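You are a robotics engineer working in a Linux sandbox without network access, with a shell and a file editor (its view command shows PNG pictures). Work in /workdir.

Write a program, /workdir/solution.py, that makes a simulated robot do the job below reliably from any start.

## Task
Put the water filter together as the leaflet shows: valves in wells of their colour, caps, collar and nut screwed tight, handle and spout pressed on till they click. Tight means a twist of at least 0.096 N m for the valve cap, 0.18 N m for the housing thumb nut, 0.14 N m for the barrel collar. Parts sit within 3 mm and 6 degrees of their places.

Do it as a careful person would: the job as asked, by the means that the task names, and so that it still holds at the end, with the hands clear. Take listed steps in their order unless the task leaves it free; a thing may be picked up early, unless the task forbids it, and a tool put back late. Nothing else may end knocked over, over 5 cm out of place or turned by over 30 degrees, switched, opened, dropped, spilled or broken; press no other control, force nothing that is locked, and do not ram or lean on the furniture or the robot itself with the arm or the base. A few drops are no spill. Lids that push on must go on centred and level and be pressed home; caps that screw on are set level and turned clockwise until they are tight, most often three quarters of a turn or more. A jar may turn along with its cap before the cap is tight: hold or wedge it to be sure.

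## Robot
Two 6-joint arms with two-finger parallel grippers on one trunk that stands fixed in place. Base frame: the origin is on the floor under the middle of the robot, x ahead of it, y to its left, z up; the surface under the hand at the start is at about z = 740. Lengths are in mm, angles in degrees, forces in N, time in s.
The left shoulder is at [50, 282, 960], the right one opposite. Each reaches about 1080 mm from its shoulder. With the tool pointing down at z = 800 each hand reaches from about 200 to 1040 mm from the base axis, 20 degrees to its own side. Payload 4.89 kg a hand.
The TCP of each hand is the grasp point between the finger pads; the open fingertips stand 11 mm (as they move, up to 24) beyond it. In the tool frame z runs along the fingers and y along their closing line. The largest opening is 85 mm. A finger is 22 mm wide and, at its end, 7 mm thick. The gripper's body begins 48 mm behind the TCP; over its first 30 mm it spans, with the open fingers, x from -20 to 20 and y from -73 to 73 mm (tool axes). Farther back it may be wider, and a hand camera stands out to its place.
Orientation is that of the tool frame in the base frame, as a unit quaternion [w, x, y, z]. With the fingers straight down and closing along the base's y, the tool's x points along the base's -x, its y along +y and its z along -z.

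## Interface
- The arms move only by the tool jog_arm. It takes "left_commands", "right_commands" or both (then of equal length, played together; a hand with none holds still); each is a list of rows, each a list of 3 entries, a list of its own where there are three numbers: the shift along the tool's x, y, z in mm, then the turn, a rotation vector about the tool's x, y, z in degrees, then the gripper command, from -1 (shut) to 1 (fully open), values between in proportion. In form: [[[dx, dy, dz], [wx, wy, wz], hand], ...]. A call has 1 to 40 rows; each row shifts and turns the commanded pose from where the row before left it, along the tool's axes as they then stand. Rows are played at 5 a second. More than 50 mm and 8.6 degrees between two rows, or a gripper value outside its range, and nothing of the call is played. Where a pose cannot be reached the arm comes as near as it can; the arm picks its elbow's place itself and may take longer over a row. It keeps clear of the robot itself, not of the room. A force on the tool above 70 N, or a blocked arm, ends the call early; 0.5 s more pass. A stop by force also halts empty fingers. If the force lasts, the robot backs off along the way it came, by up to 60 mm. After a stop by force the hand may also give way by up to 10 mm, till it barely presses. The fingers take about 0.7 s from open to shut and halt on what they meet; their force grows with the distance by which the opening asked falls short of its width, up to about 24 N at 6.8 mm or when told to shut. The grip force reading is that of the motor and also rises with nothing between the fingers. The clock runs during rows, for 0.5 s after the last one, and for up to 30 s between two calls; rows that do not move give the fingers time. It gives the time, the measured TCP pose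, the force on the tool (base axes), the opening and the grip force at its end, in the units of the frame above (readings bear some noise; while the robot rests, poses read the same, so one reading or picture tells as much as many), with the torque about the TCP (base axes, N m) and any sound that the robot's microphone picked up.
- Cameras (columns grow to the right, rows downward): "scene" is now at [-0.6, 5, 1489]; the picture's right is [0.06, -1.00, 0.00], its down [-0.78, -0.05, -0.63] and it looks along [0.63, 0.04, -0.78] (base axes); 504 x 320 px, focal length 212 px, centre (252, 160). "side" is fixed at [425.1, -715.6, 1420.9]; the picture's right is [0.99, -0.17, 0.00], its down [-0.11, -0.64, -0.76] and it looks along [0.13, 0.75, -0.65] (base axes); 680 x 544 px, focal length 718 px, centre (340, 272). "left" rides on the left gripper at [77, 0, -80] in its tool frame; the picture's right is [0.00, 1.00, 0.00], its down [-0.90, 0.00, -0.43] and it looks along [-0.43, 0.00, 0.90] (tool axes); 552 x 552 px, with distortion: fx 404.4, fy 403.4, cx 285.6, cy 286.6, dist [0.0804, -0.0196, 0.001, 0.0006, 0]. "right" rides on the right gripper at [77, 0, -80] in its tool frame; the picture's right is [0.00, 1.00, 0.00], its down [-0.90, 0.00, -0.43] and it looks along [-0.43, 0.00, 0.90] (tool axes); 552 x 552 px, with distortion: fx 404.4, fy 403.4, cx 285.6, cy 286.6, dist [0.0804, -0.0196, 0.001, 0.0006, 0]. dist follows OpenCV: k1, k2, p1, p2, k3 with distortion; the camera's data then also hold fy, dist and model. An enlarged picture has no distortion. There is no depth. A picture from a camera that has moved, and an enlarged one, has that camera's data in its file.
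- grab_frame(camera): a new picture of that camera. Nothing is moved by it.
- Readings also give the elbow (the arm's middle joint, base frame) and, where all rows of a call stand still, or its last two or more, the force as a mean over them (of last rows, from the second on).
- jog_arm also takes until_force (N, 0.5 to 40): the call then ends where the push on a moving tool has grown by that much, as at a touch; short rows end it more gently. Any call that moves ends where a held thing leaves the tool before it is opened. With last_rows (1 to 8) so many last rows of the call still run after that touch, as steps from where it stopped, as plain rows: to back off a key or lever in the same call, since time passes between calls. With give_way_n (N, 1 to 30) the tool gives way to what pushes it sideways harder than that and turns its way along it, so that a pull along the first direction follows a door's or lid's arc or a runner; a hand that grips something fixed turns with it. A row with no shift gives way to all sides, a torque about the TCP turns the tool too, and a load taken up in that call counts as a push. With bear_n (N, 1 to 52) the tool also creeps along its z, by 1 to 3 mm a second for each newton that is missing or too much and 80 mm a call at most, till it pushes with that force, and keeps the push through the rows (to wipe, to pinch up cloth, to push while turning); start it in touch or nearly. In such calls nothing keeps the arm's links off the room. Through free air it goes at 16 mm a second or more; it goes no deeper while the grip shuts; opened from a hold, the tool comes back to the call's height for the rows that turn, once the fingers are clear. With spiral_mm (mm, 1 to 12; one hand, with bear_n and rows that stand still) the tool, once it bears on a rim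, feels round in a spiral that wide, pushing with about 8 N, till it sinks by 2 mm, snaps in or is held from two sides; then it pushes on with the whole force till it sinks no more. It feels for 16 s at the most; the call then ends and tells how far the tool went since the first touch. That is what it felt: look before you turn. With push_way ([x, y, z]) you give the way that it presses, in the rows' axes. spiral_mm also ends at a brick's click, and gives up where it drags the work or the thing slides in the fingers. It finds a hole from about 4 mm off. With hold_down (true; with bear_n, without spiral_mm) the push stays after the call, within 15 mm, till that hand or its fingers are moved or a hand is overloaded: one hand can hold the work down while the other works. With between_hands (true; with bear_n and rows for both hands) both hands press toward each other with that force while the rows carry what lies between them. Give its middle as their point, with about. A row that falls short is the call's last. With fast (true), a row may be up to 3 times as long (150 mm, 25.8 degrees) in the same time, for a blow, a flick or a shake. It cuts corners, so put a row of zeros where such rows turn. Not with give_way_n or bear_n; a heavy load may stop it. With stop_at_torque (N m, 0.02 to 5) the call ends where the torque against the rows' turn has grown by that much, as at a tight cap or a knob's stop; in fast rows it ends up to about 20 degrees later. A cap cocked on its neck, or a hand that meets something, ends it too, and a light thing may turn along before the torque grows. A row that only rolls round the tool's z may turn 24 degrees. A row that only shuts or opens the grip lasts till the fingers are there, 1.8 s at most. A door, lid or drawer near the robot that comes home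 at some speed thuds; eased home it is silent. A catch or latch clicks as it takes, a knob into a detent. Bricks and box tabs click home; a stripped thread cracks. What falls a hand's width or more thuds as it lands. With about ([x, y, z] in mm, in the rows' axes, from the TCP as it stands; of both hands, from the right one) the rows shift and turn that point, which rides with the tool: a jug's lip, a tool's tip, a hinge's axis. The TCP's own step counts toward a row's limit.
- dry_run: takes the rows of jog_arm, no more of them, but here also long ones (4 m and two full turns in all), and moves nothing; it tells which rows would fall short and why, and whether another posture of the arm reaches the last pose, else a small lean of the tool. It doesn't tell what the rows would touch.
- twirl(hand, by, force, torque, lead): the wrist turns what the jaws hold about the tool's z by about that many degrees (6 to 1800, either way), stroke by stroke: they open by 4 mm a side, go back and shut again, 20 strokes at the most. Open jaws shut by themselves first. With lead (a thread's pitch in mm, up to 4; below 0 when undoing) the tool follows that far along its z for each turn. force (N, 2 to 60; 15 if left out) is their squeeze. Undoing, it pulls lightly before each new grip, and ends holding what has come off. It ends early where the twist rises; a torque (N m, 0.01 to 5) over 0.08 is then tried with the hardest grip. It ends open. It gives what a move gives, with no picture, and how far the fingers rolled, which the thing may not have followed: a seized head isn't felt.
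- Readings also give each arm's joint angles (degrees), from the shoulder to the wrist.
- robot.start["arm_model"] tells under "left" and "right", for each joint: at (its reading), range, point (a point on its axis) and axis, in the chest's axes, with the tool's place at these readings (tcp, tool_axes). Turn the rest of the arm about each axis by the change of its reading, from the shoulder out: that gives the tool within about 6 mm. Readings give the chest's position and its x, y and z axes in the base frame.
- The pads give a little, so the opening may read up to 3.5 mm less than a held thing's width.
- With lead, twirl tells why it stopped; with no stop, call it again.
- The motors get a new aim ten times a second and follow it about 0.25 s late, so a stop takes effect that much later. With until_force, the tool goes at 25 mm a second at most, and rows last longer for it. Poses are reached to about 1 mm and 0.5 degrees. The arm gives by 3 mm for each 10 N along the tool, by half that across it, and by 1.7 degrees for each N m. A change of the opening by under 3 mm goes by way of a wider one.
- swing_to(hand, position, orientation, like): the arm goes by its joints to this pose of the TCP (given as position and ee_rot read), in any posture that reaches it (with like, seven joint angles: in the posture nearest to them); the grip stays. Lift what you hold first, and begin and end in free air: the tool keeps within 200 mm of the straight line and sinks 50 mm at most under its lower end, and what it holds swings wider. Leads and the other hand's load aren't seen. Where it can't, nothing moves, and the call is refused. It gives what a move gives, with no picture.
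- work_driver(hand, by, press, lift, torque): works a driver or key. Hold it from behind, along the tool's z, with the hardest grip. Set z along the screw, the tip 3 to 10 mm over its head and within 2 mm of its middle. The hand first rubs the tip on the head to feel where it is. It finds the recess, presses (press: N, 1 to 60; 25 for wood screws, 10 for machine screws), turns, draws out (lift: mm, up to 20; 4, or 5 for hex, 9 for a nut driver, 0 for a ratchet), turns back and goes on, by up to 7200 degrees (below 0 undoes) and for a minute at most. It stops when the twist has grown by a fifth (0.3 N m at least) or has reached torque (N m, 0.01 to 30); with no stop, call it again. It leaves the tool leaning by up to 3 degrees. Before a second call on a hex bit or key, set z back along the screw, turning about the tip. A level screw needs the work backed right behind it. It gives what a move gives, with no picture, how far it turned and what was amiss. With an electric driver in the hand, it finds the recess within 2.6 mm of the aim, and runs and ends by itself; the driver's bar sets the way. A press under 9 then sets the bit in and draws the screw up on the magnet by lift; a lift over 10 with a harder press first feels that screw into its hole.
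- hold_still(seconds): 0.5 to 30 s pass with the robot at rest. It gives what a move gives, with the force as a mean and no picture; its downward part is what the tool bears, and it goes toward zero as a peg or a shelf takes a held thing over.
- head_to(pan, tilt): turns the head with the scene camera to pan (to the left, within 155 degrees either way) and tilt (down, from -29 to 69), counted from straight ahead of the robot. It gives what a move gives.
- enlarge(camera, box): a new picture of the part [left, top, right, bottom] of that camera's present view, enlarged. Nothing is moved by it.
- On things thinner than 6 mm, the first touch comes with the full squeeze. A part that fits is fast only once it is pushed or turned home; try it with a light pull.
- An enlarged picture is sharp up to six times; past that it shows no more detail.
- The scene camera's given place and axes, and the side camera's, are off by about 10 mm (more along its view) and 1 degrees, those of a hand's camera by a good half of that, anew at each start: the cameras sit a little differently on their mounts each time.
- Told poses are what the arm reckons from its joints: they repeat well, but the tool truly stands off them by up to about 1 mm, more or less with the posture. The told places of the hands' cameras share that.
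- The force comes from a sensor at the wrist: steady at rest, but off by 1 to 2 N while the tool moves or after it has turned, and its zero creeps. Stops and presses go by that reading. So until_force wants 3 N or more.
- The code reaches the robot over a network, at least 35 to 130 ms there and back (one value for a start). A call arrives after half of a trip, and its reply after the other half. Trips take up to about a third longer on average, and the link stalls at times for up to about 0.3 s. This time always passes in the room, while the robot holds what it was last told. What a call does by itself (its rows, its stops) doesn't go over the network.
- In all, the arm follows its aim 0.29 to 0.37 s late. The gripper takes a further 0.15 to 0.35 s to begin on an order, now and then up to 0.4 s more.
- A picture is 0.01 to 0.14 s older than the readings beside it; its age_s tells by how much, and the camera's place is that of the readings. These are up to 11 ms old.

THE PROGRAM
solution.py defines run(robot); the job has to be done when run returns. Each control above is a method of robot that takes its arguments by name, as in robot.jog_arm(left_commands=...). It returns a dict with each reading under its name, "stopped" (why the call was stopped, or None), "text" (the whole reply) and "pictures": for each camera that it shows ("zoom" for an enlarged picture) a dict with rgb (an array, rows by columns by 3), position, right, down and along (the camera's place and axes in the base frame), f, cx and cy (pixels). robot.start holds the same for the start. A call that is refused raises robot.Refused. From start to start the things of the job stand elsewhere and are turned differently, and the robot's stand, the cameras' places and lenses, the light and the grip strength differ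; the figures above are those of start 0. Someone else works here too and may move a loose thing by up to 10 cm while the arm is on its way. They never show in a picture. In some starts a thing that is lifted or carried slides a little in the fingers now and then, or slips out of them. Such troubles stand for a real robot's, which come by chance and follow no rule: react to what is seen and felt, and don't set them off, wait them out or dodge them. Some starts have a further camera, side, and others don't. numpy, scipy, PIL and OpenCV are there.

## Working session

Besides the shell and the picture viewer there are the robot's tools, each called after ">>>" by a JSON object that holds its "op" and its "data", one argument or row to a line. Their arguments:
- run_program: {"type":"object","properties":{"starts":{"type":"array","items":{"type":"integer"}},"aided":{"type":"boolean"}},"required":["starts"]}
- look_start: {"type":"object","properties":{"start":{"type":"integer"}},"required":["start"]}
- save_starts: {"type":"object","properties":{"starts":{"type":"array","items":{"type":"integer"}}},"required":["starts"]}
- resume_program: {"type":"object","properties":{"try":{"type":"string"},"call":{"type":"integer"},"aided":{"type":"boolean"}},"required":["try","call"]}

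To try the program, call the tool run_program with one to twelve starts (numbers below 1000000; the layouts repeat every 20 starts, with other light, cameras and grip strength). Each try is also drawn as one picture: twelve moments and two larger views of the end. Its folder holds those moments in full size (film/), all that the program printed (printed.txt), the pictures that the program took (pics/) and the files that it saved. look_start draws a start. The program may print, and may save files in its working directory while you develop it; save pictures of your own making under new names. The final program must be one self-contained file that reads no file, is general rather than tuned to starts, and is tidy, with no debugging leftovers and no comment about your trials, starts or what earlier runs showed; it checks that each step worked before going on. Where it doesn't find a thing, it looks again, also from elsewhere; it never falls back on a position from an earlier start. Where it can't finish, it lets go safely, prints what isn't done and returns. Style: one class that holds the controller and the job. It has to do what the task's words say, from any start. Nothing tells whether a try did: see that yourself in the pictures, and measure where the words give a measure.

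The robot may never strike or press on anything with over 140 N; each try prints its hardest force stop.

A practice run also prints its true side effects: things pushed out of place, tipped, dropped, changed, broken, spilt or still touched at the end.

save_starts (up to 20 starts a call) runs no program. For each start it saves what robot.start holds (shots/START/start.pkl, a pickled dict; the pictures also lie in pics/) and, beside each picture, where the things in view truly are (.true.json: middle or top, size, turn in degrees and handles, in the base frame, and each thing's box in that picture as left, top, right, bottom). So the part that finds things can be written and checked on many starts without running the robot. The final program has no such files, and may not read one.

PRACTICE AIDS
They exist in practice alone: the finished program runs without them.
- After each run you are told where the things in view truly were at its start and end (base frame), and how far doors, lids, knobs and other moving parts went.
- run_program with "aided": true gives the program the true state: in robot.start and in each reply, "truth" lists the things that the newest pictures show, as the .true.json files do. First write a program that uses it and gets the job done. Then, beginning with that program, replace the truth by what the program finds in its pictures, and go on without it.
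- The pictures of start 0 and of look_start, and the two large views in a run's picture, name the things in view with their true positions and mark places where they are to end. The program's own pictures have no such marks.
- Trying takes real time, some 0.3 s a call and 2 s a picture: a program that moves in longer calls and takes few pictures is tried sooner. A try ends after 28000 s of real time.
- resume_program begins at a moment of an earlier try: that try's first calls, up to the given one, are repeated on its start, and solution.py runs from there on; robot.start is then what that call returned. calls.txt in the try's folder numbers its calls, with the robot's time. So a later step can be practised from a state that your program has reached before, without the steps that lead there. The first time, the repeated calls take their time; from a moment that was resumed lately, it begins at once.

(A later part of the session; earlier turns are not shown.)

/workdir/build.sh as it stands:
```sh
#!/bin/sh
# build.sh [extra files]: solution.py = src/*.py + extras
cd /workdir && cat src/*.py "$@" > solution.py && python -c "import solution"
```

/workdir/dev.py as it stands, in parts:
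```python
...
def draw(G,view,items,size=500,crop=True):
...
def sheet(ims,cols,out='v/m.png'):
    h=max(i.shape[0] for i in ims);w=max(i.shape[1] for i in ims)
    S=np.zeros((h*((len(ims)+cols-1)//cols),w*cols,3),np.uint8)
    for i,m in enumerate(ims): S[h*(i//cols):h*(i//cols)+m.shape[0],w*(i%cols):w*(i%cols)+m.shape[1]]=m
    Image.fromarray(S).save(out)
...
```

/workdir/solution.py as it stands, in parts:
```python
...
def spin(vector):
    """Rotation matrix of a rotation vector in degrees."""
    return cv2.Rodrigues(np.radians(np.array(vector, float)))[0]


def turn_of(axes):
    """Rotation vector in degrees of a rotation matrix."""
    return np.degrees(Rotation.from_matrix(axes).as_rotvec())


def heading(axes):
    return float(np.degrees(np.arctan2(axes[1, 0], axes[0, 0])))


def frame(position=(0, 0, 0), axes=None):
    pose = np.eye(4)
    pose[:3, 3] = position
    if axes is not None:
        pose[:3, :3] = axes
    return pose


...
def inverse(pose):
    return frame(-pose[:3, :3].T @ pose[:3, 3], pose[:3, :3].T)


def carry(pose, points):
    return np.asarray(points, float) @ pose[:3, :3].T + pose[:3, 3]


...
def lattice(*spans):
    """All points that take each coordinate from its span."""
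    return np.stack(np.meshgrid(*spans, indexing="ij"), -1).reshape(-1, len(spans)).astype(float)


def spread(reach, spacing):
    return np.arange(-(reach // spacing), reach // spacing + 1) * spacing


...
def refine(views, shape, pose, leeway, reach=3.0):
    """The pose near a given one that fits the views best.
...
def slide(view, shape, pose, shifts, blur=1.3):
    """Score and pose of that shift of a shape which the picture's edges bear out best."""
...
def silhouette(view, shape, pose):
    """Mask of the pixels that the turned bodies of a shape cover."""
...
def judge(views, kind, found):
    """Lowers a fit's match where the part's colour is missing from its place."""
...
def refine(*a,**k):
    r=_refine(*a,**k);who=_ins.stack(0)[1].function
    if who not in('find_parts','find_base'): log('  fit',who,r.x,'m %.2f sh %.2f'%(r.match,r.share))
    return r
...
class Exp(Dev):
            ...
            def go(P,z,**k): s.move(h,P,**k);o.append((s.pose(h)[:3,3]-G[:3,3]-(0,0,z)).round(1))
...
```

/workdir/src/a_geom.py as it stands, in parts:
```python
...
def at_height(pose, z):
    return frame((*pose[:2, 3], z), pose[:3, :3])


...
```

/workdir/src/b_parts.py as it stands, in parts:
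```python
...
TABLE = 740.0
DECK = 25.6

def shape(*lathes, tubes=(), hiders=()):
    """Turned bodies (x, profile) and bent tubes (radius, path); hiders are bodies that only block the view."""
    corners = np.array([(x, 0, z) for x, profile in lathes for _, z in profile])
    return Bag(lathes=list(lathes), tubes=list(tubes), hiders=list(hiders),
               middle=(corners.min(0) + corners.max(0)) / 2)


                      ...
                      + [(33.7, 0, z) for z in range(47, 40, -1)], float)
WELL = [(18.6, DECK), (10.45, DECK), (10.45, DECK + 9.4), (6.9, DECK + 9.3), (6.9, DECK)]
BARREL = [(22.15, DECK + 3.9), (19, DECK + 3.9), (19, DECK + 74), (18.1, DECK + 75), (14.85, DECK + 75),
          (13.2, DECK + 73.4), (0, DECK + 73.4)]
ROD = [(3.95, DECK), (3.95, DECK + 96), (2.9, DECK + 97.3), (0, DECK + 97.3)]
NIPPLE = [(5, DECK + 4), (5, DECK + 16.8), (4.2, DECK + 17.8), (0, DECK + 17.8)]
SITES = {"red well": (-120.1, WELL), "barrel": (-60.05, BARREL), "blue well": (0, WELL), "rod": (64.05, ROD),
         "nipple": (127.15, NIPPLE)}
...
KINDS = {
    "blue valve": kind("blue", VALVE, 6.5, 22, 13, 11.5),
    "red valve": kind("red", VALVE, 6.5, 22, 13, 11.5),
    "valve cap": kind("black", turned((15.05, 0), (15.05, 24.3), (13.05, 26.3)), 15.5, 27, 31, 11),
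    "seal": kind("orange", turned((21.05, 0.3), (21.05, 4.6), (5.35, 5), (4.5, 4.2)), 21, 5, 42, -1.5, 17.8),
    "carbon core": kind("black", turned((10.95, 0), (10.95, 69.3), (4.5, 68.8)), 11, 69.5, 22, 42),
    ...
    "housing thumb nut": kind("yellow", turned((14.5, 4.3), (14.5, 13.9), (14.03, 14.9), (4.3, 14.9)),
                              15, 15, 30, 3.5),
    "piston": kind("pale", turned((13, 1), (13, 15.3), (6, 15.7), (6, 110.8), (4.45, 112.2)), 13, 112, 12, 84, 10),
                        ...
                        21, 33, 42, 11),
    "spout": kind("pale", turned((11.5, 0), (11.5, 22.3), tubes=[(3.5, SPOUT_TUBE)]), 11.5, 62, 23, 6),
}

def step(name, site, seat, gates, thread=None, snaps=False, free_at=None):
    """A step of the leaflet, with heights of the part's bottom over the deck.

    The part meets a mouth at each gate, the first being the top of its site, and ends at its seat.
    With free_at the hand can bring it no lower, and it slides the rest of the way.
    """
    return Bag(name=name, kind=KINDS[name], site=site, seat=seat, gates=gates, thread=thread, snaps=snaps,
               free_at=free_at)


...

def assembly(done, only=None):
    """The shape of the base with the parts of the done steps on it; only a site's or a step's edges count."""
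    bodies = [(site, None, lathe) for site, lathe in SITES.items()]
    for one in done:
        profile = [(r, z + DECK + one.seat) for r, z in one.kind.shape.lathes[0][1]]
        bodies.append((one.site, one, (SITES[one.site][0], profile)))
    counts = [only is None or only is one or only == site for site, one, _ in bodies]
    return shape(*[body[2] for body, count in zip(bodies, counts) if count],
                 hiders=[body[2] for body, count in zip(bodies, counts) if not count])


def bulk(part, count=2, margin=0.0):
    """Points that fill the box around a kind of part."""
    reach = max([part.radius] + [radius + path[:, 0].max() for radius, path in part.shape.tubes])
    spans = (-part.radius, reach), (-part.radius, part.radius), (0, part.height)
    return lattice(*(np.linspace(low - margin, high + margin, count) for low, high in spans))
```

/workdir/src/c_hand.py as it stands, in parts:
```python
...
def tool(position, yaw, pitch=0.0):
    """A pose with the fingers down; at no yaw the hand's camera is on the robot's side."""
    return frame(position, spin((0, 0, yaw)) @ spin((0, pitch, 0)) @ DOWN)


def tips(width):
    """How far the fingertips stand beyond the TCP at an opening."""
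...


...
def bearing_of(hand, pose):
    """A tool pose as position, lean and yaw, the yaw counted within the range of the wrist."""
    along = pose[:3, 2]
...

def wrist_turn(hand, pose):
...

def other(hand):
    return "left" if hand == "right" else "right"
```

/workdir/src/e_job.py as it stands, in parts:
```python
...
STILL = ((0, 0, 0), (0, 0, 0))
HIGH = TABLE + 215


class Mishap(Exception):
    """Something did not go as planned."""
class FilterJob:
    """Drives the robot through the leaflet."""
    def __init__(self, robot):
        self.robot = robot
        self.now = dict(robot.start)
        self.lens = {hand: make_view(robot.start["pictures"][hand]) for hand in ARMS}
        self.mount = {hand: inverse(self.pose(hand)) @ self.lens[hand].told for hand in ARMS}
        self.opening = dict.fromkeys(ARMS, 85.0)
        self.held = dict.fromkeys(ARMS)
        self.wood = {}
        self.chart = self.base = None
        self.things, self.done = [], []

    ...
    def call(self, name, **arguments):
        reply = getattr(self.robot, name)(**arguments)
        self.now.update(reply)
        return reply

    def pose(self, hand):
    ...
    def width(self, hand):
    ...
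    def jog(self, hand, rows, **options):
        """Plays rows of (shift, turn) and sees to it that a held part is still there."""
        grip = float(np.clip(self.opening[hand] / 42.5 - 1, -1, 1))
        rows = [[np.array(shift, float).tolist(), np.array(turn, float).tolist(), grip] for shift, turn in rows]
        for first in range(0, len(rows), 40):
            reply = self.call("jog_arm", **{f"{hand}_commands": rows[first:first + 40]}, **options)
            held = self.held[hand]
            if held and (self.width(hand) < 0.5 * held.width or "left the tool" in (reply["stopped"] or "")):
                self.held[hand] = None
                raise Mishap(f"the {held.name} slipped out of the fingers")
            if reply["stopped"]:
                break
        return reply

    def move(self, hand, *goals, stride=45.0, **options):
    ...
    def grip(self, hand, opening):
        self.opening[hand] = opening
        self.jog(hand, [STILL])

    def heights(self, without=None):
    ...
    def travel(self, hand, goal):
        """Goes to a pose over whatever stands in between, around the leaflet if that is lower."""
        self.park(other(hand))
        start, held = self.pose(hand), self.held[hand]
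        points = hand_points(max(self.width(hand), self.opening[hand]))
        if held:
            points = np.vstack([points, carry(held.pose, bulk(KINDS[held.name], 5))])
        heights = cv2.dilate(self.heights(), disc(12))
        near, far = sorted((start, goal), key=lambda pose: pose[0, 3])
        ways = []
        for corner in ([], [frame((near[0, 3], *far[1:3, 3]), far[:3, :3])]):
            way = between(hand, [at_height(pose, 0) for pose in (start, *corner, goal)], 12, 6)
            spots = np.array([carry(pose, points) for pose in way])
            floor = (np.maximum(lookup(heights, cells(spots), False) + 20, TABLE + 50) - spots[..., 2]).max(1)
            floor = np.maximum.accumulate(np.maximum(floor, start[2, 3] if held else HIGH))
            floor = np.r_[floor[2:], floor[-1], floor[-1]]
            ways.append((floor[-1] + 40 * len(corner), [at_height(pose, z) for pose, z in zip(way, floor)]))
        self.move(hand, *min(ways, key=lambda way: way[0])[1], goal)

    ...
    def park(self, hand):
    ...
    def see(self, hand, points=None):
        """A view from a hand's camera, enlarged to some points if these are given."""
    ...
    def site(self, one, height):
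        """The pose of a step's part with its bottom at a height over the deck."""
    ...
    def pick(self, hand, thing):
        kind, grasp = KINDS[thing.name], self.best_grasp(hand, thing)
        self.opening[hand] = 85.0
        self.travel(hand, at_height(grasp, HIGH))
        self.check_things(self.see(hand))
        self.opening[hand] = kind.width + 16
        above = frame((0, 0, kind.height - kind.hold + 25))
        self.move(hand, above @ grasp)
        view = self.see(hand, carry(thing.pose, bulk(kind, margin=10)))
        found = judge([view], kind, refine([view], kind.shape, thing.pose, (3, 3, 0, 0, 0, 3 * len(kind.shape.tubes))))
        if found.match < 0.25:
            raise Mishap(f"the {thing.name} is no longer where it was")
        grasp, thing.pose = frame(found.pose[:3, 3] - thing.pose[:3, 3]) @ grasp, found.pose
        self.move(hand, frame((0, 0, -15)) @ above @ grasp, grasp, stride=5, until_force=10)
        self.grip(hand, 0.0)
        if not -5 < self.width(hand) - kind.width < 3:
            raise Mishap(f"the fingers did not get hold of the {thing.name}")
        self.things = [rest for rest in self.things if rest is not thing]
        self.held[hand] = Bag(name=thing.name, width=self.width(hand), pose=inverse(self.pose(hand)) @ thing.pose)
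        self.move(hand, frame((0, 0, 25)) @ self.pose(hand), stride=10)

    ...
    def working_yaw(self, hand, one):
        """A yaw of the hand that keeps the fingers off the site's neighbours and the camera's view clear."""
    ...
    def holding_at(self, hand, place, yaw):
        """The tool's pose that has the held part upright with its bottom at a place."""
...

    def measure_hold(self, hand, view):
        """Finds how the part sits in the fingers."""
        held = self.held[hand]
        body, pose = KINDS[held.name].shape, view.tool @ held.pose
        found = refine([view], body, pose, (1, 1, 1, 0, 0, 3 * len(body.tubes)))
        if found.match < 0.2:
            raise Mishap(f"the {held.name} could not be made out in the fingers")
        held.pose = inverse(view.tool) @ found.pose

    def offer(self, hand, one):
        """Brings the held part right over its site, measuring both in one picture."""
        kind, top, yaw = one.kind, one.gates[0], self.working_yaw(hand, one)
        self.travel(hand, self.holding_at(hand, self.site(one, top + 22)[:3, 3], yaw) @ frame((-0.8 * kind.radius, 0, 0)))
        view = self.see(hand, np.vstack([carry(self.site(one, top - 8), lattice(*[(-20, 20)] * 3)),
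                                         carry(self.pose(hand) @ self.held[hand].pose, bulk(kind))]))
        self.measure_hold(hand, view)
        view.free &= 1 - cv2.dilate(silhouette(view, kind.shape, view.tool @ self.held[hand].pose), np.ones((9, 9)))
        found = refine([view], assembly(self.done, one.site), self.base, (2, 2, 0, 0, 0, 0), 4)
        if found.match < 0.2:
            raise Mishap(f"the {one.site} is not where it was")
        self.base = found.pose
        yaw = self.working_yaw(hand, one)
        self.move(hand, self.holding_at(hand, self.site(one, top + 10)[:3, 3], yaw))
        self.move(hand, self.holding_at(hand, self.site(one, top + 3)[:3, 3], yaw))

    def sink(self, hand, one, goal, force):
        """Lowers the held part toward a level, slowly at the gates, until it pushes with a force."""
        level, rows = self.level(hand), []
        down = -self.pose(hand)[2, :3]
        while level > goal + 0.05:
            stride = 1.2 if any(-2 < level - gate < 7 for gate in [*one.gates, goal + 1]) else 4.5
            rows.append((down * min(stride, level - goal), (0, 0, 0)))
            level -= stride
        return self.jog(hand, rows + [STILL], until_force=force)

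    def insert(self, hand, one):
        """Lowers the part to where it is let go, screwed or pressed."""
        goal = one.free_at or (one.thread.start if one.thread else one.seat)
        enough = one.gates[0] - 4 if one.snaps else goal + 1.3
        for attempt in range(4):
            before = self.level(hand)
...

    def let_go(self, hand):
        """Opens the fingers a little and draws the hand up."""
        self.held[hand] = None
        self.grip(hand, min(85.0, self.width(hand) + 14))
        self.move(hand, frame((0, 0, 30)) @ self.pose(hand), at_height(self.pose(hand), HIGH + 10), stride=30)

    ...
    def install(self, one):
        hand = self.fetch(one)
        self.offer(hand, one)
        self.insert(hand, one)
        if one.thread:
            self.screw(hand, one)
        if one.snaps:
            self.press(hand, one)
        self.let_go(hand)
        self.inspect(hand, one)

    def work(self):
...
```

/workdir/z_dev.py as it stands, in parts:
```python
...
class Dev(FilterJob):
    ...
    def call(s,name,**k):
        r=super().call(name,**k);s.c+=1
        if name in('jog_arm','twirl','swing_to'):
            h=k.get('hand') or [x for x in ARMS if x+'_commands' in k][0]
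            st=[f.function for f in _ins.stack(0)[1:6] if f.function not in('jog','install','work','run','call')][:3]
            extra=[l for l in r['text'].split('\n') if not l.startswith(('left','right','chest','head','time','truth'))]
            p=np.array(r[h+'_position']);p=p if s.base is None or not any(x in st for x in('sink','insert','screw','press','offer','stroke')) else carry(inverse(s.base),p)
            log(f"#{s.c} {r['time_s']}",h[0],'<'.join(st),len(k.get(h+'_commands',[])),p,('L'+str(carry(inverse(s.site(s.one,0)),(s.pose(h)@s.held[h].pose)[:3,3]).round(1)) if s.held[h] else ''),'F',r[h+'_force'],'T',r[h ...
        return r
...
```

```bash
cd /workdir && python - <<'EOF'
import re
p='src/b_parts.py';s=open(p).read()
s=s.replace('DECK = 25.6','DECK = 26.0')
s=s.replace('''WELL = [(18.6, DECK), (10.45, DECK), (10.45, DECK + 9.4), (6.9, DECK + 9.3), (6.9, DECK)]
BARREL = [(22.15, DECK + 3.9), (19, DECK + 3.9), (19, DECK + 74), (18.1, DECK + 75), (14.85, DECK + 75),
          (13.2, DECK + 73.4), (0, DECK + 73.4)]
ROD = [(3.95, DECK), (3.95, DECK + 96), (2.9, DECK + 97.3), (0, DECK + 97.3)]
NIPPLE = [(5, DECK + 4), (5, DECK + 16.8), (4.2, DECK + 17.8), (0, DECK + 17.8)]
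''','''WELL = [(18.6, 25.6), (10.45, 25.6), (10.45, 35), (6.9, 34.9), (6.9, 25.6)]
BARREL = [(22.15, 29.5), (19, 29.5), (19, 99.6), (18.1, 100.6), (14.85, 100.6), (13.2, 99), (0, 99)]
ROD = [(3.95, 25.6), (3.95, 121.6), (2.9, 122.9), (0, 122.9)]
NIPPLE = [(5, 29.6), (5, 42.4), (4.2, 43.4), (0, 43.4)]
''')
s=s.replace('15, 15, 30, 3.5)','15, 15, 30, 5.5)').replace('11.5, 62, 23, 6)','11.5, 62, 23, 10)')
a=s.index('def step(');b=s.index('def assembly')
s=s[:a]+'''def step(name, site, top, gates, seat, thread=None, snaps=False, free_at=None):
    """A step of the leaflet, with heights of the part's bottom over the deck.

    The part clears its site above top, meets a narrow mouth at each gate and ends at its seat.
    With free_at the hand can bring it no lower, and it slides the rest of the way.
    """
    return Bag(name=name, kind=KINDS[name], site=site, top=top, gates=gates, seat=seat, thread=thread, snaps=snaps,
               free_at=free_at)


CAP_THREAD = Bag(pitch=2.0, turns=3, tight=0.096)
NUT_THREAD = Bag(pitch=1.5, turns=6, tight=0.18)
COLLAR_THREAD = Bag(pitch=3.0, turns=3, tight=0.14)
STEPS = [
    step("blue valve", "blue well", 9, [9], 0),
    step("red valve", "red well", 9, [9], 0),
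    step("valve cap", "blue well", 22, [9], 0, CAP_THREAD),
    step("valve cap", "red well", 22, [9], 0, CAP_THREAD),
    step("seal", "rod", 97, [97, 83], 0, free_at=34),
    step("carbon core", "rod", 97, [97], 5),
    step("ceramic element", "rod", 97, [74.5], 5),
    step("seal", "rod", 97, [97, 83], 75, free_at=78),
    step("filter housing", "rod", 97, [17, 3.5], 0),
    step("housing thumb nut", "rod", 97, [97], 84, NUT_THREAD),
    step("piston", "barrel", 75, [75], 0),
    step("barrel collar", "barrel", 112, [99, 75], 65, COLLAR_THREAD),
    step("pump handle", "barrel", 112, [112], 98, snaps=True),
    step("spout", "nipple", 17.5, [17.5], 4, snaps=True),
]


'''+s[b:]
open(p,'w').write(s)

p='src/e_job.py';s=open(p).read()
s=s.replace('''        """Plays rows of (shift, turn) and sees to it that a held part is still there."""
        grip = float(np.clip(self.opening[hand] / 42.5 - 1, -1, 1))
        rows = [[np.array(shift, float).tolist(), np.array(turn, float).tolist(), grip] for shift, turn in rows]
        for first in range(0, len(rows), 40):
            reply = self.call("jog_arm", **{f"{hand}_commands": rows[first:first + 40]}, **options)
''','''        """Plays rows of (shift, turn) or (shift, turn, opening) and sees to it that a held part is still there."""
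        commands = []
        for shift, turn, *opening in rows:
            self.opening[hand] = min(85.0, *opening or [self.opening[hand]])
            commands.append([[*map(float, shift)], [*map(float, turn)], float(self.opening[hand] / 42.5 - 1)])
        for first in range(0, len(commands), 40):
            reply = self.call("jog_arm", **{f"{hand}_commands": commands[first:first + 40]}, **options)
''')
s=s.replace('''        self.now.update(reply)
        return reply''','''        self.now.update(reply)
        self.sounds += [line for line in reply["text"].splitlines() if line.startswith("heard")]
        return reply''')
s=s.replace("self.things, self.done = [], []","self.things, self.done, self.sounds = [], [], []")
s=s.replace('''        self.opening[hand] = opening
        self.jog(hand, [STILL])
''','''        self.jog(hand, [(*STILL, opening)])
''')
s=s.replace("self.move(hand, *min(ways, key=lambda way: way[0])[1], goal)","self.move(hand, *min(ways, key=lambda way: way[0])[1], goal, stride=25 if held else 45)")
a=s.index('    def measure_hold');b=s.index('    def let_go')
s=s[:a]+'''    def measure_hold(self, hand, view):
        """Finds how the part sits in the fingers, in which it may have slid or tilted."""
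        held, view = self.held[hand], Bag(**{**vars(view), "pose": self.mount[hand]})
        body, shifts = KINDS[held.name].shape, lattice(spread(6, 1), [0], np.arange(-4, 18))
        slid = max((slide(view, body, frame(axes=spin((0, tilt, 0))) @ held.pose, shifts, 0.8) for tilt in spread(12, 3)),
                   key=lambda pair: pair[0])[1]
        fits = [refine([view], body, pose, (1.5, 1, 1.5, 0, tilt, 3 * len(body.tubes)))
                for pose, tilt in ((held.pose, 0), (held.pose, 2), (slid, 2))]
        found = max(fits, key=lambda each: each.match + 0.08 * (each is fits[0]))
        if found.match < 0.2:
            raise Mishap(f"the {held.name} could not be made out in the fingers")
        held.pose = found.pose

    def offer(self, hand, one):
        """Brings the held part right over its site, measuring both in one picture."""
        kind, yaw = one.kind, self.working_yaw(hand, one)
        beside = self.holding_at(hand, self.site(one, one.top + 22)[:3, 3], yaw) @ frame((-0.8 * kind.radius, 0, 0))
        self.travel(hand, beside)
        view = self.see(hand, np.vstack([carry(self.site(one, one.top - 8), lattice(*[(-20, 20)] * 3)),
                                         carry(self.pose(hand) @ self.held[hand].pose, bulk(kind))]))
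        self.measure_hold(hand, view)
        view.free &= 1 - cv2.dilate(silhouette(view, kind.shape, view.tool @ self.held[hand].pose), np.ones((9, 9)))
        found = refine([view], assembly(self.done, one.site), self.base, (2, 2, 0, 0, 0, 0), 4)
        if found.match < 0.2:
            raise Mishap(f"the {one.site} is not where it was")
        self.base = found.pose
        self.move(hand, self.holding_at(hand, self.site(one, one.top + 8)[:3, 3], self.working_yaw(hand, one)))

    def settle(self, hand, one):
        """Nudges the hand until the held part is within a hair of its site's axis."""
        for _ in range(4):
            miss = (self.site(one, self.level(hand)) - self.pose(hand) @ self.held[hand].pose)[:3, 3]
            if np.linalg.norm(miss) < 0.35:
                return
            self.jog(hand, [(0.7 * miss @ self.pose(hand)[:3, :3], (0, 0, 0))])

    def sink(self, hand, goal, force, gates=()):
        """Lowers the held part toward a level, slowly at the gates, until it pushes with a force."""
        level, rows = self.level(hand), []
        down = -self.pose(hand)[2, :3]
        while level > goal + 0.05:
            stride = 1.2 if any(-2 < level - gate < 6 for gate in gates) else 4.5
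            rows.append((down * min(stride, level - goal), (0, 0, 0)))
            level -= stride
        self.jog(hand, rows + [STILL], until_force=force)

    def lower(self, hand, one, goal, enough):
        """Sinks the part until it is low enough, feeling round for the mouth wherever it catches."""
        force, stalls = 5, 0
        while self.level(hand) > enough:
            before = self.level(hand)
            self.sink(hand, goal, force, [*one.gates, one.seat])
            if self.level(hand) > max(enough, before - 1.5):
                stalls += 1
                if stalls > 3:
                    raise Mishap(f"the {one.name} does not go onto the {one.site}")
                self.jog(hand, [STILL] * 2, bear_n=8, spiral_mm=1.5 + stalls)
            force = 8

    def insert(self, hand, one):
        """Lowers the part to where it is let go, screwed or pressed."""
        for gate in one.gates:
            self.lower(hand, one, gate + 3, gate + 5)
            self.settle(hand, one)
        goal = one.free_at or one.seat + (one.thread.pitch * one.thread.turns if one.thread else 0)
        self.lower(hand, one, goal - (0 if one.free_at else 2), one.top - 3 if one.snaps else goal + 1.5)

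    def press(self, hand, one):
        """Pushes the held part down, harder each time, until it clicks."""
        for force in (10, 20, 30, 40):
            if not self.clicked():
                self.sink(hand, one.seat - 2 - 0.3 * force, force, [one.seat, one.seat - 8])
        if not self.clicked():
            raise Mishap(f"the {one.name} did not click")

    def clicked(self):
        return any("snap" in sound or "click" in sound for sound in self.sounds)

    def stroke_range(self, hand, one):
        """The wrist's turn at the start of a stroke, and its length; at the wells the fingers keep off the barrel."""
        if "well" not in one.site:
            return 160, 320
        askew = (bearing_of(hand, self.pose(hand))[6] - heading(self.base) + 90) % 180 - 90
        middle = wrist_turn(hand, self.pose(hand)) - askew
        return min(middle + 44, 165), min(middle + 44, 165) - max(middle - 44, -165)

    def stroke(self, hand, one, angle, pace, torque):
        """Turns the gripped part clockwise, bearing down so that the base stays; tells whether the twist stopped it."""
        rows = [((0, 0, BEARING), (0, 0, 0)), *rolling(angle, one.thread.pitch * angle / 360, pace), STILL,
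                ((0, 0, -BEARING), (0, 0, 0))]
        stopped = self.jog(hand, rows, stop_at_torque=torque)["stopped"]
        if abs(self.width(hand) - one.kind.width) > 5 or stopped and "torque" not in stopped:
            raise Mishap(f"the fingers lost the {one.name} while turning it")
        return bool(stopped)

    def wind_back(self, hand, one, start, left):
        """Rows that open the fingers and take them to a stroke's start, on a part with some degrees left to go."""
        pose, kind = self.pose(hand), one.kind
        height = self.site(one, one.seat + one.thread.pitch * max(left, 0) / 360 + kind.hold + tips(kind.width))[2, 3]
        return [(*STILL, kind.width + 11), *rolling(wrist_turn(hand, pose) - start, pose[2, 3] - height, 23.9)]

    def screw(self, hand, one):
        """Runs the part down its thread, then turns it gently until the twist has twice been that of tight."""
        start, span = self.stroke_range(hand, one)
        left = 360 * one.thread.turns
        for _ in range(30):
            if left < 50:
                break
            self.jog(hand, self.wind_back(hand, one, start, left) + [(*STILL, 0)])
            self.stroke(hand, one, min(span, left - 40), 23.9, 0.3 + span / 1000)
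            left -= start - wrist_turn(hand, self.pose(hand))
        tight = 0
        for count in range(12):
            first = start - 7 * (count % 4)
            loose = self.jog(hand, self.wind_back(hand, one, first, 0) + [STILL] * 2)[f"{hand}_ft_torque"][2]
            shut = self.jog(hand, [(*STILL, 0), STILL, STILL])[f"{hand}_ft_torque"][2]
            torque = one.thread.tight + (0.1 if count < 6 else 0.05) - np.clip(shut - loose, -0.2, 0.05)
            tight = tight + 1 if self.stroke(hand, one, 40 if tight else min(span - 21, 75), 2.5, torque) else 0
            if tight == 2:
                return
        raise Mishap(f"the {one.name} does not get tight")

'''+s[b:]
s=s.replace('''        self.offer(hand, one)
        self.insert(hand, one)
        if one.thread:
''','''        self.offer(hand, one)
        self.sounds.clear()
        self.insert(hand, one)
        if one.thread:
            middle = carry(self.pose(hand) @ self.held[hand].pose, (0, 0, one.kind.hold + tips(one.kind.width)))
            self.held[hand] = None
            self.grip(hand, one.kind.width + 11)
            self.move(hand, tool(middle, bearing_of(hand, self.pose(hand))[6]))
''')
s=s.replace("HIGH = TABLE + 215\n","HIGH = TABLE + 215\nBEARING = 2.5\n")
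s=s.replace('''        found = judge([view], kind, refine([view], kind.shape, thing.pose, (3, 3, 0, 0, 0, 3 * len(kind.shape.tubes))))
        if found.match < 0.25:''','''        found = refine([view], kind.shape, thing.pose, (3, 3, 0, 0, 0, 3 * len(kind.shape.tubes)))
        if found.match < 0.3:''')
open(p,'w').write(s)
p='src/c_hand.py';s=open(p).read()
s=s.replace('''def other(hand):''','''def rolling(angle, advance, pace):
    """Rows that roll the tool about its z, by at most pace degrees each, while it advances."""
    count = int(abs(angle) / pace) + 1
    return [((0, 0, advance / count), (0, 0, angle / count))] * count


def other(hand):''')
open(p,'w').write(s)
EOF
./build.sh && cat > /tmp/mh.py <<'EOF'
import sys;sys.path.insert(0,'/workdir')
from dev import *
import solution as S,time
J=S.FilterJob.__new__(S.FilterJob)
R=S.refine;o=[]
def rf(*a,**k):
    r=R(*a,**k);o.append(r);return r
S.refine=rf
for f in sorted(glob.glob('runs/008_start[023]/*offer.pkl')):
    v=view(f);h=v.hand;J.held={h:S.Bag(**v.held)};J.mount={h:S.inverse(v.tool)@v.pose};o.clear();t=time.time()
    J.measure_hold(h,v);P=v.held['pose']
    print(f[9:19],v.held['name'][:12].ljust(12),*['%.2f %s %4.1f|'%(r.match,(r.pose-P)[:3,3].round(1),S.turn_of(r.pose[:3,:3]@P[:3,:3].T)[1]) for r in o],[r.pose is J.held[h].pose for r in o].index(True),'%.1f'%(time.time()-t))
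EOF
python /tmp/mh.py
```

```text
start0/020 blue valve   0.70 [-0.9 -1.   0.9] -0.0| 0.69 [-0.8 -1.   0.7] -0.1| 0.63 [ 2.4 -0.8 -5.3] -8.3| 0 0.1
start0/024 red valve    0.82 [-0.2 -0.4  0.3]  0.0| 0.79 [-0.2 -0.4  0.4]  0.2| 0.79 [-0.2 -0.4  0.4]  0.2| 0 0.1
start0/028 valve cap    0.77 [-0.5 -0.7  0.3] -0.0| 0.80 [-0.5 -0.7  0.3] -0.0| 0.80 [-0.5 -0.7  0.3] -0.0| 0 0.1
start0/032 valve cap    0.83 [-0.3 -0.3  0.1] -0.0| 0.83 [-0.3 -0.3  0.1] -0.1| 0.83 [-0.3 -0.3  0.1] -0.1| 0 0.1
start0/036 seal         0.48 [-0.4  0.4  0.4] -0.0| 0.47 [-0.6  0.4  0.5] -0.6| 0.47 [-0.6  0.4  0.5] -0.6| 0 0.1
start0/040 carbon core  0.82 [-0.2 -0.7  0.7] -0.0| 0.89 [-0.1 -0.7  0.2] -0.3| 0.89 [-0.1 -0.7  0.2] -0.3| 0 0.1
start0/044 ceramic elem 0.59 [-0.6 -0.5  0.5] -0.0| 0.65 [-0.5 -0.4  0.2] -0.4| 0.65 [-0.5 -0.4  0.2] -0.4| 0 0.1
start0/048 seal         0.69 [-0.3 -0.   0.6] -0.0| 0.68 [-0.4 -0.   0.6] -0.1| 0.67 [-0.5 -0.   0.7] -0.2| 0 0.1
start0/052 filter housi 0.66 [-0.  -0.   0.6]  0.0| 0.65 [-0.  -0.   0.8]  0.1| 0.65 [-0.  -0.   0.8]  0.1| 0 0.1
start0/056 housing thum 0.61 [-0.2  0.2  0. ]  0.0| 0.63 [ 0.1  0.3 -0.2]  0.3| 0.64 [ 0.1  0.3 -0.3]  0.3| 0 0.1
start0/060 piston       0.84 [-0.9 -0.5  0.2]  0.0| 0.72 [-1.  -0.5 -0.3] -3.5| 0.73 [-1.  -0.5 -0. ] -3.4| 0 0.1
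start0/064 barrel colla 0.64 [-0.4  0.4  0.7] -0.0| 0.68 [-0.6  0.3  1. ] -0.2| 0.69 [-0.7  0.3  1. ] -0.2| 0 0.1
start0/068 pump handle  0.60 [-0.4 -0.4  0.6]  0.0| 0.59 [-0.3 -0.4  0.5]  0.1| 0.59 [-0.3 -0.4  0.5]  0.1| 0 0.1
start0/072 spout        0.53 [-2.9 -1.3  4.5] -0.0| 0.66 [-1.5 -1.   1.7] -1.2| 0.67 [-1.6 -1.1  1.9] -1.2| 2 0.1
start2/020 blue valve   0.62 [-0.8  0.1  1.1] -0.0| 0.62 [-0.8  0.1  1.1] -0.0| 0.57 [ 0.1  0.1 -5. ] -12.7| 0 0.1
start2/024 red valve    0.54 [-0.9 -0.8  1.2] -0.0| 0.57 [-0.9 -0.8  1.1] -0.3| 0.33 [14.3  0.   6. ] 13.2| 0 0.1
start2/028 valve cap    0.77 [-0.3 -0.4  0.4] -0.0| 0.78 [-0.3 -0.4  0.4] -0.2| 0.78 [-0.3 -0.4  0.4] -0.2| 0 0.1
start2/032 valve cap    0.74 [-0.6  0.4  0.3] -0.0| 0.78 [-0.6  0.4  0.3] -0.2| 0.78 [-0.6  0.4  0.3] -0.2| 0 0.1
start2/036 seal         0.82 [-0.6 -0.1  0.8] -0.0| 0.83 [-0.6 -0.1  0.9] -0.1| 0.84 [-0.6 -0.1  0.9] -0.1| 0 0.1
start2/040 carbon core  0.88 [-0.4 -0.6 -0.7]  0.0| 0.88 [-0.4 -0.6 -0.7]  0.0| 0.88 [-0.4 -0.6 -0.6]  0.0| 0 0.1
start2/044 ceramic elem 0.68 [-0.4 -0.3  0.8] -0.0| 0.70 [-0.3 -0.3  0.5] -0.3| 0.71 [-0.3 -0.3  0.5] -0.3| 0 0.1
start2/048 seal         0.69 [-0.5  0.1  0.3]  0.0| 0.69 [-0.5  0.1  0.3]  0.1| 0.69 [-0.5  0.1  0.3]  0.1| 0 0.1
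start2/052 filter housi 0.63 [ 0.3 -0.   0.1]  0.0| 0.62 [0.2 0.  0.9]  0.3| 0.61 [0.2 0.  0.8]  0.3| 0 0.1
start2/056 housing thum 0.64 [-0.2  0.2  0.3]  0.0| 0.61 [-0.1  0.2  0.2]  0.1| 0.62 [-0.2  0.2  0.3]  0.1| 0 0.1
start2/060 piston       0.54 [-0.5 -0.   0.4]  0.0| 0.63 [-0.5 -0.  -0.3] -2.7| 0.63 [-0.6 -0.1  0. ] -2.6| 1 0.1
start2/064 barrel colla 0.62 [-0.6 -0.4  0.6] -0.0| 0.62 [-0.9 -0.4  0.9] -0.2| 0.62 [-0.9 -0.4  0.9] -0.2| 0 0.1
start2/068 pump handle  0.57 [-0.6 -0.3  0.6]  0.0| 0.57 [-0.6 -0.3  0.6]  0.1| 0.57 [-0.6 -0.3  0.6]  0.1| 0 0.1
start3/020 blue valve   0.68 [-0.2 -0.6  0.4] -0.0| 0.66 [ 0.1 -0.5 -0.2] -0.2| 0.66 [-1.2 -0.5 -1.8] -5.6| 0 0.1
start3/024 red valve    0.83 [-0.3 -0.6  0.4] -0.0| 0.83 [-0.3 -0.6  0.3] -0.1| 0.58 [ 0.1 -0.3 -5.1] -12.7| 0 0.1
start3/028 valve cap    0.80 [-0.2  0.5  0.5] -0.0| 0.82 [-0.2  0.5  0.4] -0.1| 0.82 [-0.2  0.5  0.4] -0.1| 0 0.1
start3/032 valve cap    0.77 [-0.3 -0.   0.3] -0.0| 0.80 [-0.2 -0.   0.1] -0.2| 0.80 [-0.2 -0.   0.1] -0.2| 0 0.1
start3/036 seal         0.69 [-0.6  0.3  0.6]  0.0| 0.70 [-0.6  0.3  0.6]  0.1| 0.69 [-0.6  0.3  0.7] -0.1| 0 0.1
start3/047 seal         0.87 [-0.5 -0.3  0.4] -0.0| 0.87 [-0.6 -0.3  0.5] -0.1| 0.31 [-1.9 -0.5  3.9] -7.6| 0 0.1
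start3/051 carbon core  0.82 [-0.3 -0.5  0.4] -0.0| 0.86 [-0.1 -0.5  0. ]  0.5| 0.86 [-0.1 -0.5  0.1]  0.6| 0 0.1
```

```bash
cd /workdir && cat shapefit.py | head -50; ls runs/008_start0/*.pkl | tail -5; ls runs/008_start2/*.pkl | sed -n '69,76p'; cat > /tmp/sp.py <<'EOF'
import sys;sys.path.insert(0,'/workdir')
from dev import *
import solution as S
G=vars(S);k=S.KINDS['spout'];ims=[]
for f in ['runs/008_start0/071_pick.pkl','runs/008_start2/071_pick.pkl','runs/008_start0/072_offer.pkl']:
    v=view(f)
    P=v.tool@v.held['pose'] if v.held else [t['pose'] for t in v.things if t['name']=='spout'][0]
    r=S.refine([v],k.shape,P,(3,3,0,0,0,3));print(r.x,r.match)
    ims.append(draw(G,v,[(k.shape,S.inverse(v.pose)@r.pose)],520,False))
sheet(ims,3)
EOF
python /tmp/sp.py
```

```text
from dev import *
exec(open('src/a_geom.py').read()+open('src/c_edges.py').read());G=globals()
def shapefit(views,build,p0,pose_of,q0,qle,ple=1.0,reaches=(5,4,3,2.5,2.5)):
    """build(p)->shape; pose_of(q,i)->camera-from-object"""
    names=list(p0);p=np.array([p0[k] for k in names],float);x=np.r_[p,q0];mean=x.copy();le=np.r_[np.full(len(p),ple),qle];n=len(p)
    mk=lambda x:build(Bag(**dict(zip(names,x[:n]))))
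    for reach in reaches:
        S=mk(x);SL=[];PL=[];PW=[]
        Sd=[mk(x+.01*e) for e in np.eye(len(x))[:n]]
        seg=lambda S:np.array([(a,*b,*c) for a,pr in S.lathes for b,c in zip(pr,pr[1:])],float)
        c=seg(S)
        for i,v in enumerate(views):
            T=pose_of(x[n:],i);E=edges_in(v,S,T)
            if len(E.points)<8: continue
            P=E.points
            r=np.hypot(P[:,:1]-c[:,0],P[:,1:2]);d=c[:,3:5]-c[:,1:3]
            t=(((r-c[:,1])*d[:,0]+(P[:,2:]-c[:,2])*d[:,1])/((d**2).sum(1)+1e-9)).clip(0,1)
            dist=np.hypot(r-c[:,1]-t*d[:,0],P[:,2:]-c[:,2]-t*d[:,1]);j=dist.argmin(1);t=t[np.arange(len(j)),j]
            ok=(dist.min(1)<.01)[:,None]
            rad=unit(np.c_[P[:,0]-c[j,0],P[:,1],0*t]);cols=[]
            for s in Sd:
                dc=(seg(s)-c)[j]
                Q=P+ok*(rad*(dc[:,1]*(1-t)+dc[:,3]*t)[:,None]+np.c_[dc[:,0],0*t,dc[:,2]*(1-t)+dc[:,4]*t])
                cols.append(((project(v,carry(T,Q))-E.pixels)*E.normals).sum(1)/.01)
            for e in np.eye(len(q0)):
                cols.append(((project(v,carry(pose_of(x[n:]+.01*e,i),P))-E.pixels)*E.normals).sum(1)/.01)
            pl,pw=crossings(v,E,reach);SL.append(np.stack(cols,1));PL.append(pl);PW.append(pw)
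        slope,place,power=map(np.vstack,(SL,PL,PW));ch=np.zeros(len(x));rows=np.arange(len(slope))
        for scale in np.geomspace(reach/2,.5,8):
            miss=place-(slope@ch)[:,None];W=power/(1+(miss/scale)**2)**2;pk=W.argmax(1);w=2*W[rows,pk]
            N=slope.T@(slope*w[:,None])+np.diag(le**-2.)
            ch=np.linalg.solve(N,slope.T@(w*place[rows,pk])+(mean-x)/le**2)
        x=x+ch
    print('match',(abs(miss).min(1)<.9).mean().round(2),{k:round(float(a),2) for k,a in zip(names,x)})
    return mk(x),x[n:]
runs/008_start0/069_inspect.pkl
runs/008_start0/070_pick.pkl
runs/008_start0/071_pick.pkl
runs/008_start0/072_offer.pkl
runs/008_start0/073_inspect.pkl
runs/008_start2/068_offer.pkl
runs/008_start2/069_inspect.pkl
runs/008_start2/070_pick.pkl
runs/008_start2/071_pick.pkl
runs/008_start2/072_sweep.pkl
runs/008_start2/073_sweep.pkl
runs/008_start2/074_sweep.pkl
runs/008_start2/075_sweep.pkl
[ 0.48 -1.12 -0.   -0.    0.    0.26] 0.6120401337792643
[ 0.18  0.33 -0.   -0.   -0.    0.09] 0.6125827814569537
[ 1.04 -0.29 -0.    0.    0.    0.08] 0.375
```

View /workdir/v/m.png

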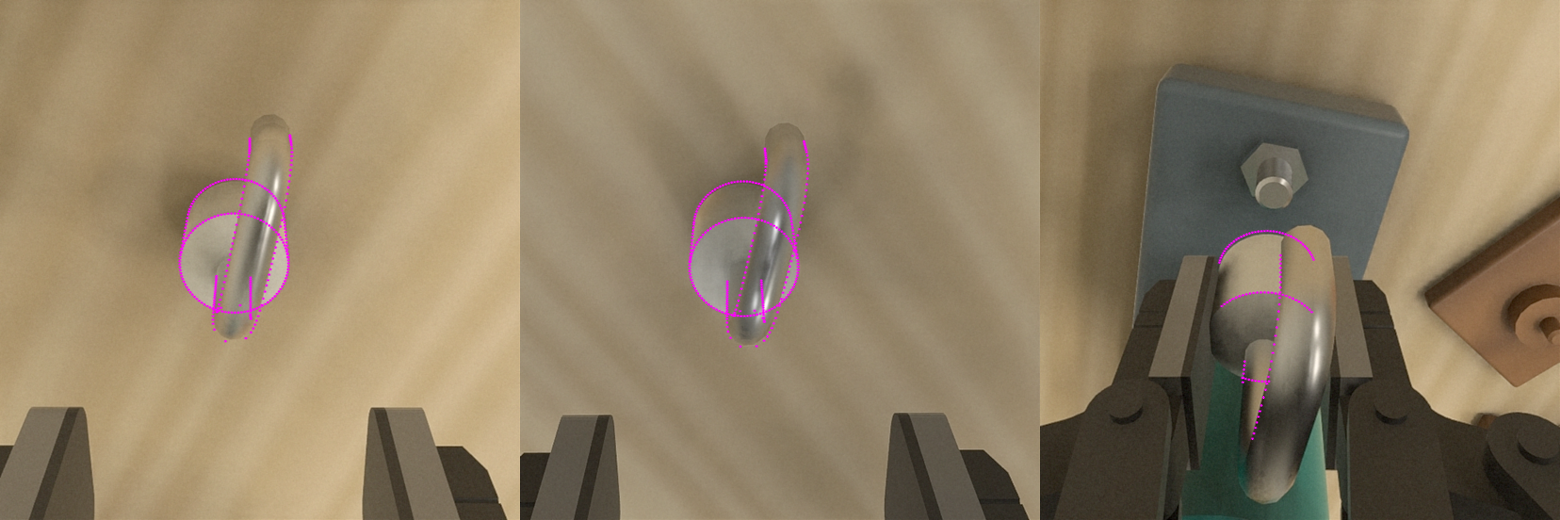

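```bash
cd /workdir && sed -i 's/each.match + 0.08 \* (each is fits\[0\])/each.match + 0.15 * (each is fits[0])/' src/e_job.py && cat > z_exp.py <<'EOF'
class Exp(Dev):
    def work(s):
        super().work()
        if len(s.done)<14: return
        P=s.site(STEPS[-1],4);h='left' if P[1,3]>0 else 'right';c=carry(P,(12,0,30))
        for yaw,pitch in((0,-25),(50,-20),(-50,-20)):
            T=tool((0,0,0),yaw,pitch);cam=T@s.mount[h]
            T=frame(c-260*cam[:3,2]-cam[:3,3])@T
            if T[2,3]<TABLE+190: T[2,3]=TABLE+190
            s.move(h,at_height(T,TABLE+260),T);s.see(h,carry(P,bulk(KINDS['spout'],margin=5)))
        s.park(h)
JOB=Exp
EOF
sed -i "s/('sink','insert','screw','press','offer','stroke')/('sink','insert','screw','press','offer','stroke','lower','settle')/" z_dev.py; ./build.sh z_dev.py z_exp.py
```

```text
(no output)
```

>>> {"op": "run_program", "data": {
  "starts": [106,109,110,112]
}}

```text
start 106: the program ran to its end; ended at 923 s after 443 calls; force stops 0; side effects: none; picture: runs/011_start106/film.png
truly, at the start (base frame, mm): filter base middle [591.0, 81.0, 801.0], turned -65.0 degrees; red valve middle [370.0, 243.0, 751.0], turned 79.0 degrees; blue valve middle [366.0, 188.0, 751.0], turned -17.0 degrees; seal middle [439.0, 3.0, 760.0], turned -90.0 degrees; seal middle [440.0, -67.0, 760.0], turned -90.0 degrees; carbon core middle [419.0, 161.0, 775.0], turned -21.0 degrees; ceramic element middle [358.0, 54.0, 775.0], turned -11.0 degrees; filter housing middle [527.0, -303.0, 782.0], turned 96.0 degrees; piston middle [568.0, 308.0, 806.0], turned -59.0 degrees; valve cap middle [630.0, 389.0, 753.0], turned -86.0 degrees; valve cap middle [568.0, 431.0, 753.0], turned 74.0 degrees; housing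 thumb nut middle [374.0, -185.0, 747.0], turned 89.0 degrees; barrel collar middle [481.0, 477.0, 748.0], turned 41.0 degrees; pump handle middle [608.0, 528.0, 756.0], turned -178.0 degrees; spout middle [349.0, -66.0, 771.0], turned -22.0 degrees; piston stand middle [568.0, 308.0, 752.0], turned -59.0 degrees
truly, at the end (base frame, mm): filter base middle [590.0, 81.0, 801.0], turned -65.0 degrees; red valve middle [541.0, 184.0, 777.0], turned 114.0 degrees; blue valve middle [593.0, 75.0, 777.0], turned 68.0 degrees; seal middle [619.0, 16.0, 843.0], turned -86.0 degrees; seal middle [619.0, 16.0, 768.0], turned -68.0 degrees; carbon core middle [619.0, 17.0, 806.0], turned -26.0 degrees; ceramic element middle [620.0, 17.0, 806.0], turned -7.0 degrees; filter housing middle [620.0, 16.0, 808.0], turned 76.0 degrees; piston middle [567.0, 129.0, 822.0], turned -85.0 degrees; valve cap middle [542.0, 183.0, 780.0], turned 1.0 degrees; valve cap middle [592.0, 75.0, 780.0], turned 120.0 degrees; housing thumb nut middle [620.0, 17.0, 857.0], turned 77.0 degrees; barrel collar middle [567.0, 129.0, 840.0], turned -34.0 degrees; pump handle middle [567.0, 129.0, 881.0], turned 76.0 degrees; spout middle [652.0, -53.0, 801.0], turned -66.0 degrees; piston stand middle [568.0, 308.0, 752.0], turned -59.0 degrees
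the filter housing is no longer where it was
done 14 922.7

start 109: the program ran to its end; ended at 863 s after 425 calls; force stops 0; side effects: none; picture: runs/011_start109/film.png
truly, at the start (base frame, mm): filter base middle [514.0, -44.0, 801.0], turned -92.0 degrees; red valve middle [415.0, 92.0, 751.0], turned -47.0 degrees; blue valve middle [633.0, -251.0, 751.0], turned -159.0 degrees; seal middle [356.0, -160.0, 760.0], turned -67.0 degrees; seal middle [383.0, -224.0, 760.0], turned -67.0 degrees; carbon core middle [438.0, -90.0, 775.0], turned -26.0 degrees; ceramic element middle [629.0, -175.0, 775.0], turned -157.0 degrees; filter housing middle [653.0, 5.0, 782.0], turned 163.0 degrees; piston middle [448.0, 224.0, 806.0], turned -92.0 degrees; valve cap middle [363.0, 47.0, 753.0], turned 17.0 degrees; valve cap middle [432.0, 142.0, 753.0], turned 105.0 degrees; housing thumb nut middle [478.0, -298.0, 747.0], turned 165.0 degrees; barrel collar middle [364.0, 298.0, 748.0], turned 176.0 degrees; pump handle middle [619.0, -83.0, 756.0], turned -169.0 degrees; spout middle [353.0, 118.0, 771.0], turned 180.0 degrees; piston stand middle [448.0, 224.0, 752.0], turned -92.0 degrees
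truly, at the end (base frame, mm): filter base middle [513.0, -45.0, 801.0], turned -92.0 degrees; red valve middle [517.0, 69.0, 777.0], turned -39.0 degrees; blue valve middle [513.0, -52.0, 777.0], turned -121.0 degrees; seal middle [511.0, -116.0, 843.0], turned -42.0 degrees; seal middle [511.0, -116.0, 768.0], turned 10.0 degrees; carbon core middle [511.0, -116.0, 806.0], turned -8.0 degrees; ceramic element middle [511.0, -116.0, 806.0], turned -121.0 degrees; filter housing middle [511.0, -116.0, 808.0], turned -132.0 degrees; piston middle [515.0, 9.0, 822.0], turned -35.0 degrees; valve cap middle [513.0, -52.0, 780.0], turned 71.0 degrees; valve cap middle [517.0, 68.0, 780.0], turned 13.0 degrees; housing thumb nut middle [510.0, -116.0, 857.0], turned 171.0 degrees; barrel collar middle [515.0, 8.0, 840.0], turned -173.0 degrees; pump handle middle [515.0, 9.0, 881.0], turned 179.0 degrees; spout middle [510.0, -192.0, 801.0], turned -83.0 degrees; piston stand middle [448.0, 224.0, 752.0], turned -92.0 degrees
done 14 862.6

start 110: the program ran to its end; ended at 383 s after 195 calls; force stops 0; side effects: none; picture: runs/011_start110/film.png
truly, at the start (base frame, mm): filter base middle [530.0, 95.0, 801.0], turned -75.0 degrees; red valve middle [393.0, 73.0, 751.0], turned 22.0 degrees; blue valve middle [246.0, -28.0, 751.0], turned 147.0 degrees; seal middle [308.0, 21.0, 760.0], turned -79.0 degrees; seal middle [321.0, -48.0, 760.0], turned -79.0 degrees; carbon core middle [322.0, -145.0, 775.0], turned 165.0 degrees; ceramic element middle [393.0, -246.0, 775.0], turned 169.0 degrees; filter housing middle [621.0, -146.0, 782.0], turned -90.0 degrees; piston middle [390.0, 288.0, 806.0], turned -92.0 degrees; valve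 cap middle [321.0, 506.0, 753.0], turned 50.0 degrees; valve cap middle [264.0, 322.0, 753.0], turned 16.0 degrees; housing thumb nut middle [529.0, -250.0, 747.0], turned 69.0 degrees; barrel collar middle [537.0, 427.0, 748.0], turned 52.0 degrees; pump handle middle [554.0, 301.0, 756.0], turned -110.0 degrees; spout middle [402.0, -124.0, 771.0], turned 135.0 degrees; leaflet middle [775.0, 48.0, 873.0], turned -86.0 degrees
truly, at the end (base frame, mm): filter base middle [529.0, 95.0, 801.0], turned -75.0 degrees; red valve middle [499.0, 203.0, 777.0], turned 67.0 degrees; blue valve middle [531.0, 87.0, 777.0], turned -119.0 degrees; seal middle [308.0, 21.0, 760.0], turned -79.0 degrees; seal middle [321.0, -48.0, 760.0], turned -79.0 degrees; carbon core middle [322.0, -145.0, 775.0], turned 165.0 degrees; ceramic element middle [393.0, -246.0, 775.0], turned 169.0 degrees; filter housing middle [621.0, -146.0, 782.0], turned -90.0 degrees; piston middle [390.0, 288.0, 806.0], turned -92.0 degrees; valve cap middle [531.0, 88.0, 780.0], turned -4.0 degrees; valve cap middle [264.0, 322.0, 753.0], turned 16.0 degrees; housing thumb nut middle [529.0, -250.0, 747.0], turned 69.0 degrees; barrel collar middle [537.0, 427.0, 748.0], turned 52.0 degrees; pump handle middle [554.0, 301.0, 756.0], turned -110.0 degrees; spout middle [402.0, -124.0, 771.0], turned 135.0 degrees; piston stand middle [390.0, 288.0, 752.0], turned -92.0 degrees
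the left hand did not get to its place (None)
the left hand did not get to its place (None)
the left hand did not get to its place (None)
done 3 382.5

start 112: the program ran to its end; ended at 887 s after 427 calls; force stops 0; side effects: none; picture: runs/011_start112/film.png
truly, at the start (base frame, mm): filter base middle [530.0, 37.0, 801.0], turned -92.0 degrees; red valve middle [629.0, -58.0, 751.0], turned 174.0 degrees; blue valve middle [381.0, 128.0, 751.0], turned 53.0 degrees; seal middle [432.0, -87.0, 760.0], turned -97.0 degrees; seal middle [423.0, -156.0, 760.0], turned -97.0 degrees; carbon core middle [639.0, 150.0, 775.0], turned -24.0 degrees; ceramic element middle [588.0, -158.0, 775.0], turned -97.0 degrees; filter housing middle [715.0, 145.0, 782.0], turned -149.0 degrees; piston middle [720.0, 230.0, 806.0], turned -92.0 degrees; valve cap middle [542.0, 319.0, 753.0], turned 141.0 degrees; valve cap middle [519.0, 458.0, 753.0], turned -40.0 degrees; housing thumb nut middle [442.0, -261.0, 747.0], turned 149.0 degrees; barrel collar middle [726.0, 353.0, 748.0], turned -151.0 degrees; pump handle middle [417.0, 467.0, 756.0], turned 179.0 degrees; spout middle [348.0, -98.0, 771.0], turned 179.0 degrees; piston stand middle [720.0, 230.0, 752.0], turned -92.0 degrees
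truly, at the end (base frame, mm): filter base middle [530.0, 37.0, 801.0], turned -92.0 degrees; red valve middle [534.0, 151.0, 777.0], turned 172.0 degrees; blue valve middle [530.0, 30.0, 777.0], turned -109.0 degrees; seal middle [527.0, -33.0, 843.0], turned -83.0 degrees; seal middle [528.0, -34.0, 768.0], turned -87.0 degrees; carbon core middle [528.0, -33.0, 806.0], turned 33.0 degrees; ceramic element middle [528.0, -33.0, 806.0], turned -60.0 degrees; filter housing middle [528.0, -34.0, 808.0], turned -64.0 degrees; piston middle [532.0, 90.0, 822.0], turned -45.0 degrees; valve cap middle [530.0, 30.0, 780.0], turned -145.0 degrees; valve cap middle [534.0, 150.0, 780.0], turned -122.0 degrees; housing thumb nut middle [527.0, -33.0, 857.0], turned 158.0 degrees; barrel collar middle [532.0, 90.0, 840.0], turned -153.0 degrees; pump handle middle [532.0, 90.0, 881.0], turned 176.0 degrees; spout middle [525.0, -110.0, 801.0], turned -91.0 degrees
done 14 887.2
```

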